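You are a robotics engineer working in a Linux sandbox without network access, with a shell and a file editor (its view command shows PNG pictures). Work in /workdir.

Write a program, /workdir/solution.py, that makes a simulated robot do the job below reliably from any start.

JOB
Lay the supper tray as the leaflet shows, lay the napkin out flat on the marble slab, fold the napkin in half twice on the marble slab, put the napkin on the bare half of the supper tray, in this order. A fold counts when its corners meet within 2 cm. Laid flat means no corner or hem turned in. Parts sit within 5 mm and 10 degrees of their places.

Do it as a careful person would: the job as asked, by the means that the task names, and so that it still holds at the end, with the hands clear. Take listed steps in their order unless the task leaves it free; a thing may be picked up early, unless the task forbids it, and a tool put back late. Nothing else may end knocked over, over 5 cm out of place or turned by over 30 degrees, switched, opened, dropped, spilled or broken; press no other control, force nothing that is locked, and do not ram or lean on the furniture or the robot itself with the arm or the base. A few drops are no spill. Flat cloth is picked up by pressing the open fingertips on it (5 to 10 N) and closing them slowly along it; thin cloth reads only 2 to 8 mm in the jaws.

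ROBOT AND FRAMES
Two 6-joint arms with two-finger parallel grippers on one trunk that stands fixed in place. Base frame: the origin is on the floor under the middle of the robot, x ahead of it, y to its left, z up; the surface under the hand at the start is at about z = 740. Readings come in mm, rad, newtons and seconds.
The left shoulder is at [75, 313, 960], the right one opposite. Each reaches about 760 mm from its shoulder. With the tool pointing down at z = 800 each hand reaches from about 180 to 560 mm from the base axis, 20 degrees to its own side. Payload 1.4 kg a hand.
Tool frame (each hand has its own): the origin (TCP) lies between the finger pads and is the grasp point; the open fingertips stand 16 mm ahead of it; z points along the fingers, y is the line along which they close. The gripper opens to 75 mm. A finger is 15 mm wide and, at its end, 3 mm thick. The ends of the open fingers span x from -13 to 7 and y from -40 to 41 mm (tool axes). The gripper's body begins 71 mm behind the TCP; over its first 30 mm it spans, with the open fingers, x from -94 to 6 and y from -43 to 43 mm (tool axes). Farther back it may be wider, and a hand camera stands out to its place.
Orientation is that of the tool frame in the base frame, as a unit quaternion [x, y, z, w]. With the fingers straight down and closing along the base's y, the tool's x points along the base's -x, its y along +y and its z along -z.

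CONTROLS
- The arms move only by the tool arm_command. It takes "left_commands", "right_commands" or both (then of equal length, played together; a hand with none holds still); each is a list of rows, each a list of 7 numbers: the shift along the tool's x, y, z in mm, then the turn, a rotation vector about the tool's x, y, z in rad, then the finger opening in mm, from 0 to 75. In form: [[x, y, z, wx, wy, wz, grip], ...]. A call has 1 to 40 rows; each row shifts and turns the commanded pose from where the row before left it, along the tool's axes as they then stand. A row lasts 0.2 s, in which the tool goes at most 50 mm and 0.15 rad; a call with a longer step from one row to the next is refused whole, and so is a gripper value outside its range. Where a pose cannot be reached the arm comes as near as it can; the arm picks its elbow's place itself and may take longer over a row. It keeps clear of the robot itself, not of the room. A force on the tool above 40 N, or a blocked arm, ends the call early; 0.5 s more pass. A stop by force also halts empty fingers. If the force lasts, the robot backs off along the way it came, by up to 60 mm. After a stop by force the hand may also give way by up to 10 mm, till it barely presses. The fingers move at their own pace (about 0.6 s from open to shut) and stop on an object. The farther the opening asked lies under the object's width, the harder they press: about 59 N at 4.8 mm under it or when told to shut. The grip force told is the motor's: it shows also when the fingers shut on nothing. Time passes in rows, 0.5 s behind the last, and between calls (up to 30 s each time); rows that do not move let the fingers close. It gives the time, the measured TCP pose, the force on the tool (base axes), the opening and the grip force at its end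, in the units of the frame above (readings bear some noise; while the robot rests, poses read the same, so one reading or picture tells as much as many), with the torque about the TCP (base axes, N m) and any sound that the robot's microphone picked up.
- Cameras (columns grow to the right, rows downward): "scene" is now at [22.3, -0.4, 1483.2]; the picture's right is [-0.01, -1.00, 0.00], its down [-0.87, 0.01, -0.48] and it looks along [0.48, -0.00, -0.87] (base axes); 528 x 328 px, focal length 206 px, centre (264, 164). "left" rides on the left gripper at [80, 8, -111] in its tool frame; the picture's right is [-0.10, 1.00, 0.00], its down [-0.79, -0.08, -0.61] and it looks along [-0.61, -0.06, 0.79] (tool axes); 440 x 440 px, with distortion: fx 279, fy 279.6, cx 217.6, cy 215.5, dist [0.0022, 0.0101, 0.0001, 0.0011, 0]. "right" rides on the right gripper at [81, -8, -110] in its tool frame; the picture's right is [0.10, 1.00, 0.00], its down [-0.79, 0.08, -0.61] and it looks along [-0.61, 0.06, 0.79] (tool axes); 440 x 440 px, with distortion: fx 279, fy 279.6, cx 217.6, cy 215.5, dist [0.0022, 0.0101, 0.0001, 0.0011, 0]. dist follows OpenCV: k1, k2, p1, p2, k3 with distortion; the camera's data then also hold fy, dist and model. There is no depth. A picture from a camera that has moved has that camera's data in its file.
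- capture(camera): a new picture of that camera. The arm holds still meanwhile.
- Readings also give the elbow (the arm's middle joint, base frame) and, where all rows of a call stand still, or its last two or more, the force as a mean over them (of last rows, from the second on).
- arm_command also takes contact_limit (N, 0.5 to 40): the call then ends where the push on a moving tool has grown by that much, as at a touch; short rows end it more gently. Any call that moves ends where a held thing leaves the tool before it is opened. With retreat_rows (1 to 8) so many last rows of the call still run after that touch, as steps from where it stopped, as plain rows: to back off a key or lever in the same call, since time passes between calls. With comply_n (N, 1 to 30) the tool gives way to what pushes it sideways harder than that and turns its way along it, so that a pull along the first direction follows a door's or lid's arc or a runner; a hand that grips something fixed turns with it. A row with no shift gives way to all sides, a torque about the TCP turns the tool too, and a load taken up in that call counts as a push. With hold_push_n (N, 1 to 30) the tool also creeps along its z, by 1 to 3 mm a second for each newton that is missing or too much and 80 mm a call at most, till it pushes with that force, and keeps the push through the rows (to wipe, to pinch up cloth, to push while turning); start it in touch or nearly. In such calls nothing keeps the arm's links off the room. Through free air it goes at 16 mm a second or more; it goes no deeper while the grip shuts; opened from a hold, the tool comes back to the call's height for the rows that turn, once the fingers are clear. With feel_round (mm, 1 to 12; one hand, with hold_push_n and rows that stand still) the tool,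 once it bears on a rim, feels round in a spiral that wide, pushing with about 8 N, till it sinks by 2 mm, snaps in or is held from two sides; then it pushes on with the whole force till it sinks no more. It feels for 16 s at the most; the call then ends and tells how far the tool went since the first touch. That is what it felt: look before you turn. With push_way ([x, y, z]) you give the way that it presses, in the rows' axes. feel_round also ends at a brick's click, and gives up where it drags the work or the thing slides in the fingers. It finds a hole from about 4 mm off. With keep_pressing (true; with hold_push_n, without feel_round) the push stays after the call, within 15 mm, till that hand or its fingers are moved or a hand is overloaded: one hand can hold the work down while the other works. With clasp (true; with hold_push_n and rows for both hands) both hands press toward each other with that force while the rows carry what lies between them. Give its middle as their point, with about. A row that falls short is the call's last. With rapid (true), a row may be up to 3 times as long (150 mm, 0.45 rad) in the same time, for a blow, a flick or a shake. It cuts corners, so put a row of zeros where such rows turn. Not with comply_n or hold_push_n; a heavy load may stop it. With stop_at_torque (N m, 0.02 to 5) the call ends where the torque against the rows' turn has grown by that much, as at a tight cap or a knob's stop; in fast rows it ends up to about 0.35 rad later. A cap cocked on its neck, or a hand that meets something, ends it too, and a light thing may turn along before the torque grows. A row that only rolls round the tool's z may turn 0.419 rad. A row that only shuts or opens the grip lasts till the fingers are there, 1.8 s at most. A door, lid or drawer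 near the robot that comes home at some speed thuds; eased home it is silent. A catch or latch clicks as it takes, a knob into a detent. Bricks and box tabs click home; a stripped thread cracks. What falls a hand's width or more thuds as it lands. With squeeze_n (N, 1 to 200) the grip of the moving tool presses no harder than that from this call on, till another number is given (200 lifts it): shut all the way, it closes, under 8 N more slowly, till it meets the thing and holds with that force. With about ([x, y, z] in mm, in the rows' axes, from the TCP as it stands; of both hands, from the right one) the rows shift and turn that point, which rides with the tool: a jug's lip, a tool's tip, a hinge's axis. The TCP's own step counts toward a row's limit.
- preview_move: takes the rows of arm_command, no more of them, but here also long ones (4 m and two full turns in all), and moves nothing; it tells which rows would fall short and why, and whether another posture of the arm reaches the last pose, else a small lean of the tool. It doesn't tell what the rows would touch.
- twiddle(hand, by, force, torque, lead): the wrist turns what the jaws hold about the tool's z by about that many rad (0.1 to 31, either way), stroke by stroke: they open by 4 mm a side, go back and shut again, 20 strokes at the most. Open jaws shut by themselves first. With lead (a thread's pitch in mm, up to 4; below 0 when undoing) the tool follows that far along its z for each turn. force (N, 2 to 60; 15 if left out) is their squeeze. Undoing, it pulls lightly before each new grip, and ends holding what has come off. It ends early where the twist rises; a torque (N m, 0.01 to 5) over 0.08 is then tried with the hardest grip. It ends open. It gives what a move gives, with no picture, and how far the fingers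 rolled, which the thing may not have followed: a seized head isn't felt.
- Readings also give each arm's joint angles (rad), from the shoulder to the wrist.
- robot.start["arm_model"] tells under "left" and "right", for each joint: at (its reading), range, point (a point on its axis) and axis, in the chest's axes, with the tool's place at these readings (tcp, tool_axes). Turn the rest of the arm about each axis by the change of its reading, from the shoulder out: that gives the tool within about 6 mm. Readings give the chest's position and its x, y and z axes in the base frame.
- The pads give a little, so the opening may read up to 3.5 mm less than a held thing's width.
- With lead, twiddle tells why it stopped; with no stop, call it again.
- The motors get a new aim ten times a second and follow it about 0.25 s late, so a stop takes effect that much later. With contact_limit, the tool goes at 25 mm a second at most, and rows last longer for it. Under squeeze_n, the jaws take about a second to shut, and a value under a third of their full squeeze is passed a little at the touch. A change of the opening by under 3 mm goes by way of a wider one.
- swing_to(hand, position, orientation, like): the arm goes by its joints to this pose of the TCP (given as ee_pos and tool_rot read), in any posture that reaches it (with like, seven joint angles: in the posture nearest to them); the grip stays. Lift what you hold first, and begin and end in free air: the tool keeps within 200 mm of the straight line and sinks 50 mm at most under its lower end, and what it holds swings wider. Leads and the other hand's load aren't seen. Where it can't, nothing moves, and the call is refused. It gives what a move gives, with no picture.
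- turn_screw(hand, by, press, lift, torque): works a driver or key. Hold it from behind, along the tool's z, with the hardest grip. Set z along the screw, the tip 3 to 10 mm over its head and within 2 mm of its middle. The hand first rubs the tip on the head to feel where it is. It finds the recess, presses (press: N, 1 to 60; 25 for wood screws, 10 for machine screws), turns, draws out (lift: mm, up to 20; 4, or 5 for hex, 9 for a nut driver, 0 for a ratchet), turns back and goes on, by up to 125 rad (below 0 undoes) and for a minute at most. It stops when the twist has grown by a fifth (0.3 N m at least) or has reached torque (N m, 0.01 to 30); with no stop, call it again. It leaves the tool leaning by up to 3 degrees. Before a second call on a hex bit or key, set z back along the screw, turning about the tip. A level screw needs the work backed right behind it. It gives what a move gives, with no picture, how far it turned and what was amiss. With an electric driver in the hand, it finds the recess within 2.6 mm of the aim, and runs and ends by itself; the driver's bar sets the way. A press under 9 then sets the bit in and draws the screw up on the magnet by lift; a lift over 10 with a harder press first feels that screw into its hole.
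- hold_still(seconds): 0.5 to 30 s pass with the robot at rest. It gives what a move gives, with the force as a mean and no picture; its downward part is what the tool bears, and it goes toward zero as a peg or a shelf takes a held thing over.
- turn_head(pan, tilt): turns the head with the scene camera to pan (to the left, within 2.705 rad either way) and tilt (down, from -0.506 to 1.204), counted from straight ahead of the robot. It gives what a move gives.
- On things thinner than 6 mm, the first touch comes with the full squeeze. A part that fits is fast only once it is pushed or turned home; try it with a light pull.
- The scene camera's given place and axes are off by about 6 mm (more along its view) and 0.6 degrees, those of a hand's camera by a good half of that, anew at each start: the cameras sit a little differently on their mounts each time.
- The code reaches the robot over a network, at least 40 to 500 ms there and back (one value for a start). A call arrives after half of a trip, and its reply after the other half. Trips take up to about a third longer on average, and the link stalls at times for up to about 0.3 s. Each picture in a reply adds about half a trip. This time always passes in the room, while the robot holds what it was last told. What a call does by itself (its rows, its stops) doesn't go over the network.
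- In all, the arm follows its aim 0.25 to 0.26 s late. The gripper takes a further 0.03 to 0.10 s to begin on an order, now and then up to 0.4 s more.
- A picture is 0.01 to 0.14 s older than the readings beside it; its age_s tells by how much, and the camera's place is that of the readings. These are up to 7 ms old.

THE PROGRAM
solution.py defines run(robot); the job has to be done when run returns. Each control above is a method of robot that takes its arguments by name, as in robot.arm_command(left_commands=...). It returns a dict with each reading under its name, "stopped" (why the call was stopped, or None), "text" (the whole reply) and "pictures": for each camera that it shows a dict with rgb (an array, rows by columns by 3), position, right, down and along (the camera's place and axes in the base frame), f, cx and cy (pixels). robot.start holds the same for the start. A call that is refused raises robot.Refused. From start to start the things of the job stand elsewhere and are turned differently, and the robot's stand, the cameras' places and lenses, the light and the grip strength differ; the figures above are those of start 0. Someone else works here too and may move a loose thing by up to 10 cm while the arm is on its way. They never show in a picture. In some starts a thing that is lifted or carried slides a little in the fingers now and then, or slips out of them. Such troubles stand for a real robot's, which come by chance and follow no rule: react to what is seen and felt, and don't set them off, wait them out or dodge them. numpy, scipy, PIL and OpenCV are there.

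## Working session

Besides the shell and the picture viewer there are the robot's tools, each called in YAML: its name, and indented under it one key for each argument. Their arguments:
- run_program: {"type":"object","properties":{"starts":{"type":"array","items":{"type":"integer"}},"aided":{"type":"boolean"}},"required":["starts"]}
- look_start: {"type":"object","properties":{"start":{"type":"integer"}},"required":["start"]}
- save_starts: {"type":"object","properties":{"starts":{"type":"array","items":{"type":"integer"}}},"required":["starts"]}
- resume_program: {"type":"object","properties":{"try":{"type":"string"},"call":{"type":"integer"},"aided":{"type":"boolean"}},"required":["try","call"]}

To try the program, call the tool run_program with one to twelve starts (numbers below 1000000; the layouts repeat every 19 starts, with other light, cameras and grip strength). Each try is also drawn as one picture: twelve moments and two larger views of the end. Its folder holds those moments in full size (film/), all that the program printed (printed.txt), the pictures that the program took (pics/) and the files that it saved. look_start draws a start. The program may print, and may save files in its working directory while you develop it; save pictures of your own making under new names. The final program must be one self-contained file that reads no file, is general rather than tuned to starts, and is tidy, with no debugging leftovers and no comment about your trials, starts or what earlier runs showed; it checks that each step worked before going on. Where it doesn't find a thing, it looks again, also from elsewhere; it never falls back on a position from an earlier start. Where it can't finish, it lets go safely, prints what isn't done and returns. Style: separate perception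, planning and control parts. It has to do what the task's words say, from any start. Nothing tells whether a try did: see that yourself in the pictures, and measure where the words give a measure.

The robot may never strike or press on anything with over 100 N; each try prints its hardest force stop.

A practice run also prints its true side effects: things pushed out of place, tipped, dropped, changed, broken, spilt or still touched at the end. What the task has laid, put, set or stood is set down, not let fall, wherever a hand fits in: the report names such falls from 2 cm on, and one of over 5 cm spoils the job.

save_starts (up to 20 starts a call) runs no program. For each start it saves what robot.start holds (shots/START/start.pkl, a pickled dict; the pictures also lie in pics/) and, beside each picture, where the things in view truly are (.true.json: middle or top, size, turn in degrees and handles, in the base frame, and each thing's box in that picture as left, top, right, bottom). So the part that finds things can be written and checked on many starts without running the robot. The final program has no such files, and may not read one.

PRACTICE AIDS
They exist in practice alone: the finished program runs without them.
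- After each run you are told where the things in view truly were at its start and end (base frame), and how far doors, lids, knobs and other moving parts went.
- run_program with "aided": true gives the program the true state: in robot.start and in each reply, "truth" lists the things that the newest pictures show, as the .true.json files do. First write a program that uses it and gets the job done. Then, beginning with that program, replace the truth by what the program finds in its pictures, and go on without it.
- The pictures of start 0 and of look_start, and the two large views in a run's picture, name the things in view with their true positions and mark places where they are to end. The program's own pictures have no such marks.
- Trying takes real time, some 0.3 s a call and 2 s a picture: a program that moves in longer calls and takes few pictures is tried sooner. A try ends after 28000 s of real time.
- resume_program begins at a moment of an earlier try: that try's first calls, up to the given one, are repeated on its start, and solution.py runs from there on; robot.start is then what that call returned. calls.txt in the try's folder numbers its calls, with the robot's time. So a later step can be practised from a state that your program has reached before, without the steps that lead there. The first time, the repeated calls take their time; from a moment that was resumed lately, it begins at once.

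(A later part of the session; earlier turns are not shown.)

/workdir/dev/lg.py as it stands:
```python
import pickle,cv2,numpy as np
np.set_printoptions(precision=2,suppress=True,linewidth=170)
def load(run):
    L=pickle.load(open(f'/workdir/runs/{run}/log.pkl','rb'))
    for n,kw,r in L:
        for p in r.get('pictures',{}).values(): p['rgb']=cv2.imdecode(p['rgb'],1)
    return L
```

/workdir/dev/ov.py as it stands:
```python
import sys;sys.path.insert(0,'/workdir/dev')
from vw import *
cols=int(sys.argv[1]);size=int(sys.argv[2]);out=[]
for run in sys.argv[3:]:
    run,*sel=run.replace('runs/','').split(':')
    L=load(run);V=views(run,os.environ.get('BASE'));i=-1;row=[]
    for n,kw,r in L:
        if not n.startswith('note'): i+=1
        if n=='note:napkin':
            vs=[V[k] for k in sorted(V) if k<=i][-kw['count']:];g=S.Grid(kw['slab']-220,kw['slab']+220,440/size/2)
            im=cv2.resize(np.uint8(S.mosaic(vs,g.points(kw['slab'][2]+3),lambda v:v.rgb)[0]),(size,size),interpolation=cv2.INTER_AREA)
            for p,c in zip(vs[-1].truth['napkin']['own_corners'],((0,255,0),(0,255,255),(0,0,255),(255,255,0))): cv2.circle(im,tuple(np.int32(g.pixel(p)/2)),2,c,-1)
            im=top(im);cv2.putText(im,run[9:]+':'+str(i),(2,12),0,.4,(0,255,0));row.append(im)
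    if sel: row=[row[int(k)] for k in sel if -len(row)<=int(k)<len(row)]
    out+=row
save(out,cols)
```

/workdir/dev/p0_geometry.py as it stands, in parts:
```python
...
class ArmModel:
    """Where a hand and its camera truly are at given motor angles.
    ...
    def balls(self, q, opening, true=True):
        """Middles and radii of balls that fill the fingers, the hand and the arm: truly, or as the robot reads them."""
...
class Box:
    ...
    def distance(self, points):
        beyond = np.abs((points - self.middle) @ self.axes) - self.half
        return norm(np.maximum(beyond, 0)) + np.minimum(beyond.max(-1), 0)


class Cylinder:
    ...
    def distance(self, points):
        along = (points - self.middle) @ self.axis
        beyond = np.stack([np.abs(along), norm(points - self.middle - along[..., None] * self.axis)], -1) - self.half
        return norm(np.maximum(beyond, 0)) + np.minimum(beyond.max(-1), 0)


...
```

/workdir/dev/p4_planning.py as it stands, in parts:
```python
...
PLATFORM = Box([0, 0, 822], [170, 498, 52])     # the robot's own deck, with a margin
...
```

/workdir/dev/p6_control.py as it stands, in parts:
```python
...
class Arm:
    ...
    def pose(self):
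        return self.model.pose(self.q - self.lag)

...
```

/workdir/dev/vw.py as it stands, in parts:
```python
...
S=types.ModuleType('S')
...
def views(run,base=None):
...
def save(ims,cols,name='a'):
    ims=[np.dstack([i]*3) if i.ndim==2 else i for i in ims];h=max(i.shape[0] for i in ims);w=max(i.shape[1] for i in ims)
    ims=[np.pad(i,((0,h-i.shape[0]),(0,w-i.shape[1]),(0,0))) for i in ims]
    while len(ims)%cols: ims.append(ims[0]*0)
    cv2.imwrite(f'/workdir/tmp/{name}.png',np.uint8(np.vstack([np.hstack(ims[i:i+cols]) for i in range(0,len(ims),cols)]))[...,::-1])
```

```bash
cd /workdir && cat > tmp/t.py <<'E'
import sys;sys.path.insert(0,'/workdir/dev')
from vw import *
np.set_printoptions(precision=2,suppress=True,linewidth=200)
for run,i,s in(('028_start14',120,'left'),('028_start14',122,'left'),('028_start29',117,'left'),('028_start29',129,'left'),('028_start3',123,'left'),('028_start3',126,'left'),('028_start32',150,'right'),('028_start32',199,'left'),('028_start32',224,'right')):
    L=load(run);c=[l for l in L if not l[0].startswith('note')];M=S.ArmModel(L[0][2],s);M.errors=[kw for n,kw,r in L if n=='note:models'][-1][s]['errors']
    r=c[i][2];q=np.array(r[s+'_joint angles'])[S.JOINTS];m,rad=M.balls(q,r[s+'_opening'],False);d=(S.PLATFORM.distance(m)-rad)[:-2]
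    print(run,i,q,M.kin.pose(q)[0].round(),M.pose(q)[0].round(),M.kin.pose(q)[1][:,0],d.min().round(),d.argmin(),m[d.argmin()].round())
    print('   ',[l for l in r['text'].split('\n') if 'out of reach' in l][:1])
E
python3 tmp/t.py
```

```text
028_start14 120 [1.44 0.4  1.43 1.27 1.57 1.14] [ 68. -69. 956.] [ 73. -50. 953.] [-0.95  0.3  -0.02] 66.0 1 [ 64. -67. 943.]
    ["left hand out of reach, approached as far as the arm can: row 19 (row 19: the arm would meet the robot's body; short by 40.0 mm and 0.07 rad)"]
028_start14 122 [1.44 0.41 1.43 1.27 1.57 1.14] [ 68. -68. 956.] [ 73. -50. 953.] [-0.95  0.3  -0.02] 66.0 1 [ 64. -66. 942.]
    ["left hand out of reach, approached as far as the arm can: row 1 (row 1: the arm would meet the robot's body; short by 46.0 mm and 0.07 rad)"]
028_start29 117 [ 0.69  0.32  2.48  0.39  1.49 -0.79] [225. 185. 759.] [225. 188. 757.] [-0.1   0.99 -0.03] -1.0 24 [183. 179. 822.]
    ["left hand out of reach, approached as far as the arm can: row 1 (row 1: the arm would meet the robot's body; short by 16.0 mm and 0.017 rad)"]
028_start29 129 [ 0.94  0.59  2.02  0.62  1.5  -0.2 ] [220.  75. 762.] [219.  78. 760.] [-0.42  0.9   0.08] 2.0 24 [186.  49. 824.]
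    []
028_start3 123 [1.44 0.4  1.42 1.3  1.53 1.23] [ 59. -67. 962.] [ 54. -68. 961.] [-0.98  0.22  0.03] 72.0 3 [ 60. -66. 948.]
    ["left hand out of reach, approached as far as the arm can: row 20 (row 20: the arm would meet the robot's body; short by 11.0 mm and 0.017 rad)"]
028_start3 126 [1.44 0.4  1.42 1.29 1.53 1.23] [ 60. -69. 962.] [ 55. -69. 961.] [-0.98  0.21  0.03] 71.0 3 [ 60. -68. 948.]
    ["left hand out of reach, approached as far as the arm can: row 1 (row 1: the arm would meet the robot's body; short by 46.0 mm and 0.07 rad)"]
028_start32 150 [0.94 0.73 1.82 0.56 1.38 1.76] [235.  67. 759.] [233.  69. 754.] [-0.67  0.71  0.19] 4.0 44 [184. 106. 894.]
    ["right hand out of reach, approached as far as the arm can: row 5 (row 5: the arm would meet the robot's body; short by 3.0 mm and 0.017 rad)"]
028_start32 199 [-0.36  0.34  2.64  0.43  1.36  1.06] [203. 277. 761.] [201. 281. 755.] [-0.09 -0.95  0.3 ] -4.0 25 [180. 302. 820.]
    ["left hand out of reach, approached as far as the arm can: row 4 (row 4: the arm would meet the robot's body; short by 5.0 mm and 0.035 rad)"]
028_start32 224 [1.12 1.09 1.16 1.19 1.5  0.23] [202.  45. 758.] [205.  47. 755.] [-0.61 -0.74  0.3 ] 5.0 44 [178.   2. 899.]
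    ["right hand out of reach, approached as far as the arm can: row 4 (row 4: the arm would meet the robot's body; short by 6.0 mm and 0.0 rad)"]
```

```bash
cd /workdir && python3 dev/ov.py 6 300 028_start7:1:2:3:4:5:6 028_start32:2:3:4:5:6:7 028_start36:1:2:3:4:5:6 028_start10:2:3:4:5:6:7; for s in 7 32 36 2 8; do grep -E "pinch|landed|swept|hang" runs/028_start$s/out.txt | sed 's/  */ /g' | sed -n '2,13p' | cut -c1-170; echo; done | head -60
```

```text
62 pinch [(2.1, 85, -14), (1.8, 123, 24)] [315 315 11 359 167 6] [460 368 4 443 264 1 366 155 12 319 334 22] 0.4 790.0
67 hang [482 340 302 484 132 297] [89, 85] 112 [449 385 64 500 139 39 479 124 301 480 361 312] 0.09 1060.0
69 landed [280 342 12 283 131 16] [90, 90] [-1. -5. 2. 2. 8. 6.] [479 374 1 551 127 1 284 121 21 281 361 22] 0.8 770.0
75 swept [246 347 10 244 123 8] [467 376 1 540 128 1 251 121 0 242 356 7] 0.86 766.0
90 pinch [(2.0, 5, 8), (1.9, -45, 0)] [519 155 8 275 139 11] [465 373 1 528 155 5 279 133 23 241 350 8] 0.8 767.0
92 hang [468 361 302 472 109 302] [89, 45] 137 [477 365 39 470 366 303 466 100 312 466 91 51] 0.1 1061.0
94 landed [264 364 11 269 113 16] [90, 45] [-2. -8. 1. 3. 15. 6.] [514 363 14 266 369 11 271 111 27 497 82 14] 0.83 769.0
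101 swept [231 371 9 229 99 12] [510 363 13 271 354 15 240 98 28 497 81 14] 0.86 768.0
138 pinch [(2.2, -119, 30), (1.6, -4, -14)] [483 107 7 237 113 11] [516 359 13 231 352 14 222 102 16 482 102 21] 0.86 762.0
139 hang [464 349 298 465 115 300] [-29, 68] 129 [434 388 60 453 115 32 478 97 297 470 342 315] 0.11 1062.0
141 landed [266 360 10 270 113 14] [-22, 89] [-0. -5. 0. 3. 8. 4.] [503 413 2 533 122 1 280 97 22 280 353 21] 0.87 773.0
149 swept [231 363 11 229 107 9] [494 418 3 531 127 1 281 99 19 232 367 30] 0.89 770.0

62 landed [318 274 11] [91] [-1. 0. -0.] [459 309 2 443 215 1 335 101 14 314 309 18] 0.43 793.0
65 swept [294 302 10] [459 309 2 443 215 1 335 101 15 299 315 1] 0.45 793.0
78 pinch [(2.0, 87, -14), (1.9, 117, 14)] [309 279 13 343 119 8] [459 310 2 435 215 1 351 103 12 310 315 22] 0.42 790.0
83 hang [482 296 300 484 75 297] [90, 85] 117 [452 321 63 488 75 40 482 63 297 481 335 307] 0.1 1053.0
85 landed [279 298 11 282 72 14] [90, 90] [-3. -4. 1. 1. 5. 4.] [479 323 1 542 70 1 282 60 19 277 334 18] 0.78 767.0
91 swept [246 302 10 244 68 7] [479 324 1 535 61 1 249 61 0 270 331 1] 0.85 766.0
106 pinch [(2.1, 25, 9), (2.1, -37, 0)] [499 86 9 271 80 11] [486 323 1 518 92 1 261 85 19 268 326 1] 0.8 770.0
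108 hang [470 303 300 473 67 299] [114, 49] 129 [466 339 61 471 320 292 461 57 298 468 77 46] 0.14 1061.0
110 landed [263 307 12 265 73 10] [112, 52] [-3. -7. 2. -2. 17. 0.] [477 341 11 261 323 5 256 62 17 489 71 14] 0.78 773.0
118 swept [233 314 10 229 56 7] [477 341 11 252 327 3 255 57 11 489 71 14] 0.81 766.0
152 pinch [(1.9, -141, 6), (2.0, -42, -9)] [465 77 -2 234 73 9] [476 334 12 208 315 25 217 70 27 476 86 20] 0.89 772.0
153 hang [481 293 265 471 66 301] [-58, 54] 122 [422 289 38 423 57 55 468 39 299 470 302 286] 0.13 1063.0

62 pinch [(2.0, 98, -20), (1.7, 120, 15)] [312 212 12 364 62 10] [459 265 1 450 152 0 372 43 5 309 232 12] 0.41 791.0
67 hang [483 244 301 485 27 300] [90, 87] 116 [458 262 51 504 41 38 479 11 293 481 262 299] 0.1 1061.0
69 landed [288 247 22 283 25 14] [89, 89] [ 7. -3. 12. 2. 6. 4.] [539 293 1 535 131 29 277 8 8 290 271 14] 0.72 775.0
77 swept [266 255 16 244 17 8] [539 293 1 533 136 25 279 5 10 276 269 1] 0.78 765.0
92 pinch [(2.4, 1, 14), (1.5, 21, 0)] [531 99 10 286 30 11] [542 285 1 545 128 22 279 27 22 279 265 1] 0.73 769.0
95 hang [470 276 300 468 -4 297] [90, 94] 141 [460 336 116 447 274 309 463 -15 306 475 81 51] 0.11 1058.0
97 landed [266 277 11 266 -4 12] [89, 97] [-0. 1. 1. 0. 2. 2.] [447 336 10 247 276 24 264 -12 21 503 74 22] 0.8 768.0
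99 swept [232 276 11 230 -8 10] [448 336 10 231 277 1 239 -8 9 503 74 22] 0.89 763.0
130 pinch [(2.0, 14, 9), (1.9, 57, -4)] [491 75 10 245 14 12] [457 329 10 210 271 1 241 12 21 506 84 26] 0.83 771.0
132 hang [468 270 300 472 4 301] [90, 135] 141 [432 297 61 432 24 55 468 2 310 463 290 316] 0.12 1066.0
134 landed [265 273 12 272 5 14] [89, 135] [-1. -3. 2. 6. 11. 4.] [482 296 1 477 6 1 273 4 21 265 291 27] 0.81 776.0
141 swept [231 276 12 231 -5 12] [482 296 1 477 6 1 274 10 15 275 287 18] 0.83 761.0

60 pinch [(1.7, 85, -4), (1.8, 115, 35)] [319 385 12 358 223 13] [463 401 5 450 306 1 365 208 14 325 396 22] 0.41 793.0
65 hang [484 397 301 482 174 297] [89, 79] 119 [447 428 44 482 190 11 482 168 300 486 409 310] 0.09 1058.0
67 landed [278 396 12 283 175 17] [89, 82] [-3. -8. 2. 2. 9. 7.] [533 454 1 531 181 1 289 166 16 283 407 20] 0.84 769.0
73 swept [247 404 9 245 164 7] [531 453 1 528 179 1 275 157 10 270 398 5] 0.86 766.0
88 pinch [(8.5, 24, 4), (1.5, -32, -4)] [515 198 11 285 184 11] [529 449 1 529 201 1 287 174 17 267 392 7] 0.83 770.0
91 hang [472 411 300 470 158 303] [113, 51] 136 [480 434 34 489 413 296 466 144 305 483 159 31] 0.07 1059.0
93 landed [260 409 12 269 164 17] [112, 52] [ -6. -11. 2. 2. 14. 7.] [522 436 3 276 414 11 270 150 21 526 153 11] 0.9 771.0
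101 swept [230 420 10 231 150 9] [517 435 3 246 409 23 243 133 0 526 152 11] 0.97 763.0
133 pinch [(1.7, 96, 0), (2.0, 88, 9)] [250 407 13 257 162 8] [513 433 3 254 411 33 264 135 5 518 148 11] 0.93 773.0
147 landed [485 427 14 493 175 16] [93, 95] [ 1. -1. 4. -1. 7. 6.] [516 429 4 488 432 33 501 148 13 520 146 11] 0.47 773.0
157 swept [533 432 15 541 169 16] [517 427 2 512 436 1 547 156 13 533 144 4] 0.49 768.0
191 pinch [(3.0, 6, 0)] [442 171 11] [502 415 1 495 425 1 509 150 33 492 146 17] 0.46 773.0

61 pinch [(1.9, 60, -9), (1.9, 104, 10)] [322 198 11 323 21 10] [474 209 8 424 95 1 327 13 17 336 215 19] 0.43 786.0
64 hang [483 188 299 484 -13 299] [82, 87] 109 [476 244 53 490 -12 40 482 -17 306 480 206 297] 0.1 1063.0
66 landed [282 189 14 284 -14 14] [82, 90] [ 1. -4. 4. 3. 10. 4.] [533 262 1 547 -19 1 286 -19 20 273 214 10] 0.83 779.0
72 swept [247 194 9 244 -24 8] [533 262 1 548 -19 1 263 -23 9 275 209 1] 0.87 764.0
87 pinch [(1.9, -13, 19), (1.7, -31, 0)] [521 5 11 280 0 13] [529 254 1 539 -6 15 279 -6 36 271 202 1] 0.81 776.0
89 hang [470 212 297 470 -41 302] [74, 56] 135 [482 225 38 482 223 306 462 -58 321 478 -42 38] 0.06 1061.0
91 landed [267 211 11 267 -40 13] [75, 60] [ 1. -9. 1. 1. 10. 3.] [527 219 10 282 222 16 268 -49 37 516 -56 11] 0.89 777.0
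97 swept [230 220 10 230 -51 10] [527 219 10 243 227 13 231 -54 9 516 -56 11] 0.95 757.0
```

View /workdir/tmp/a.png

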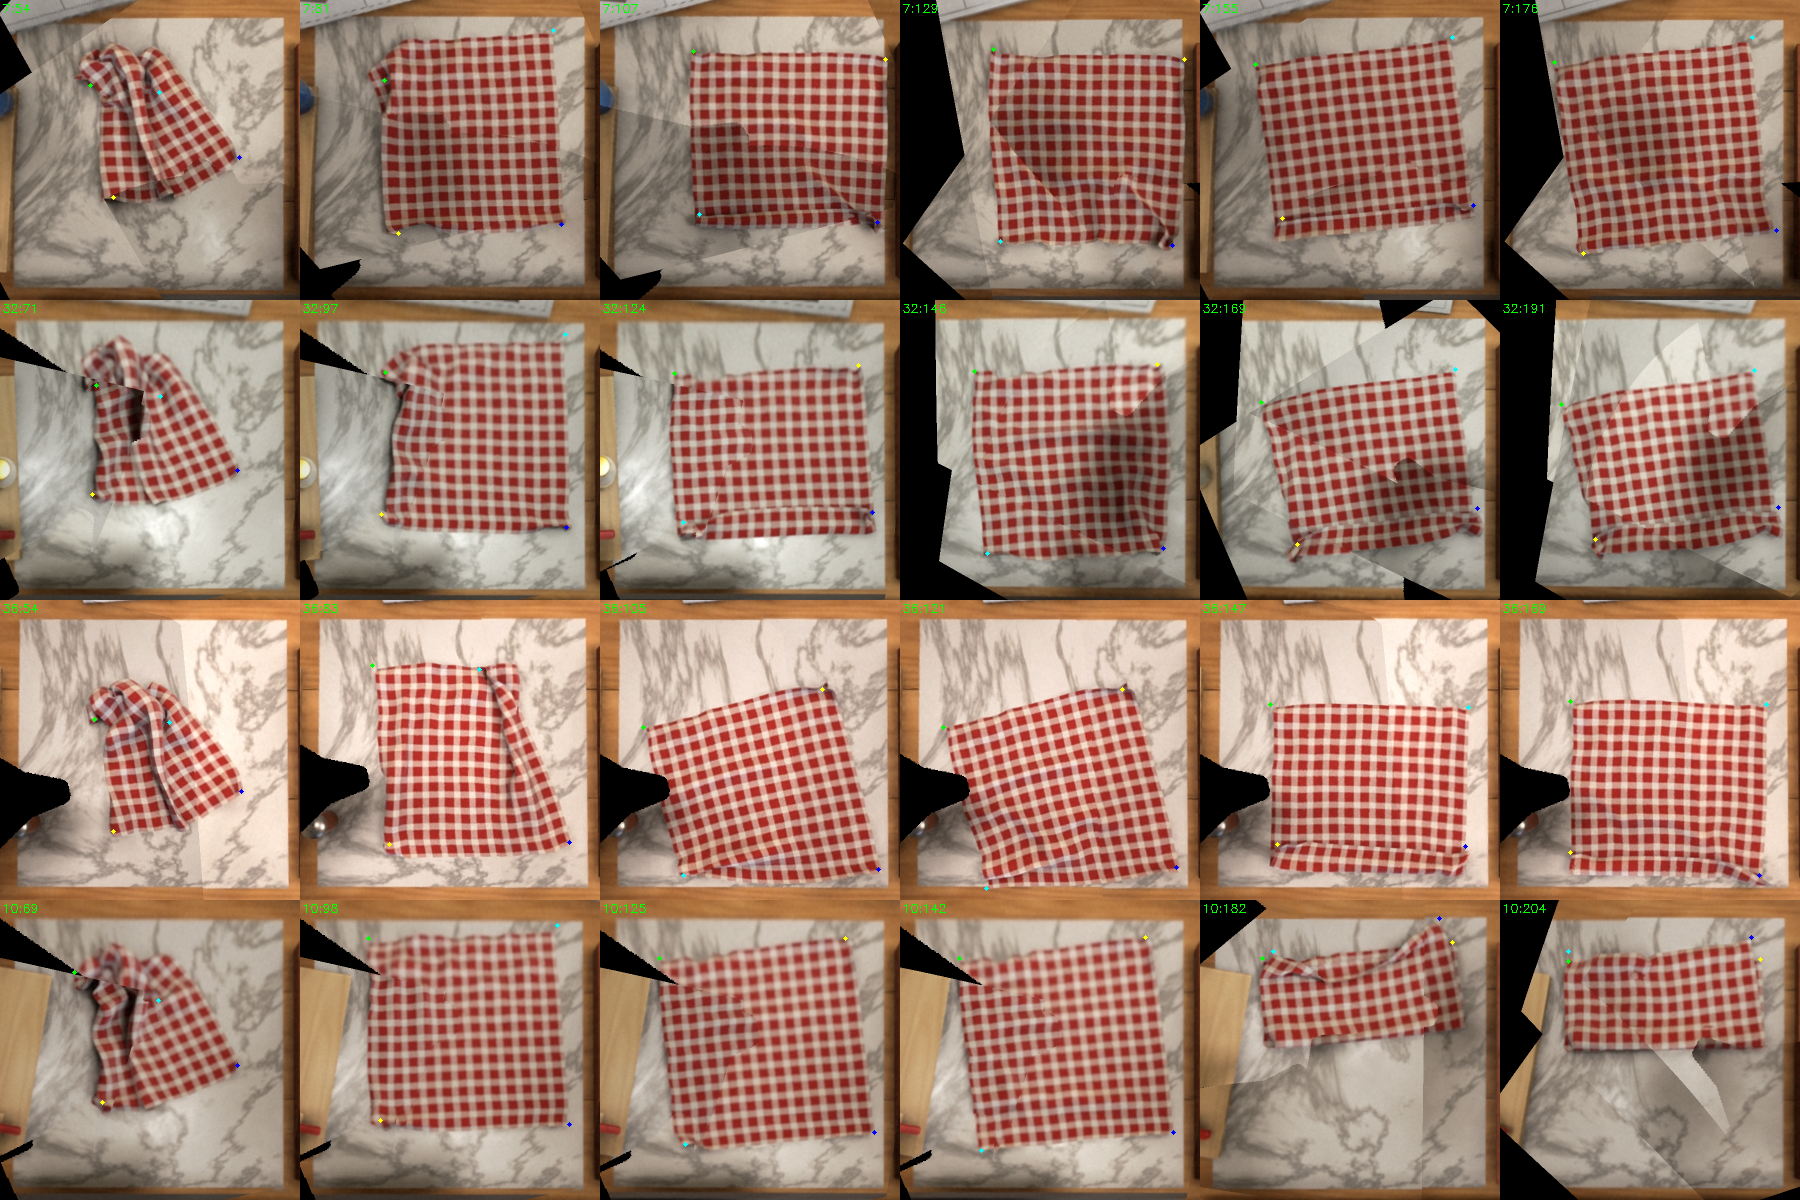

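```bash
cd /workdir && cat > tmp/t.py <<'E'
import sys;sys.path.insert(0,'/workdir/dev')
from vw import *
out=[]
for s in (8,29,13,17,7,14):
    run=f'028_start{s}';V=views(run);k=[int(l.split()[0]) for l in open(f'/workdir/runs/{run}/out.txt') if 'motion' in l][-3:-1]
    for i in k: out.append(cv2.resize(V[i].rgb[:380],(308,266),interpolation=cv2.INTER_AREA))
save(out,6)
E
python3 tmp/t.py
```

```text
(no output)
```

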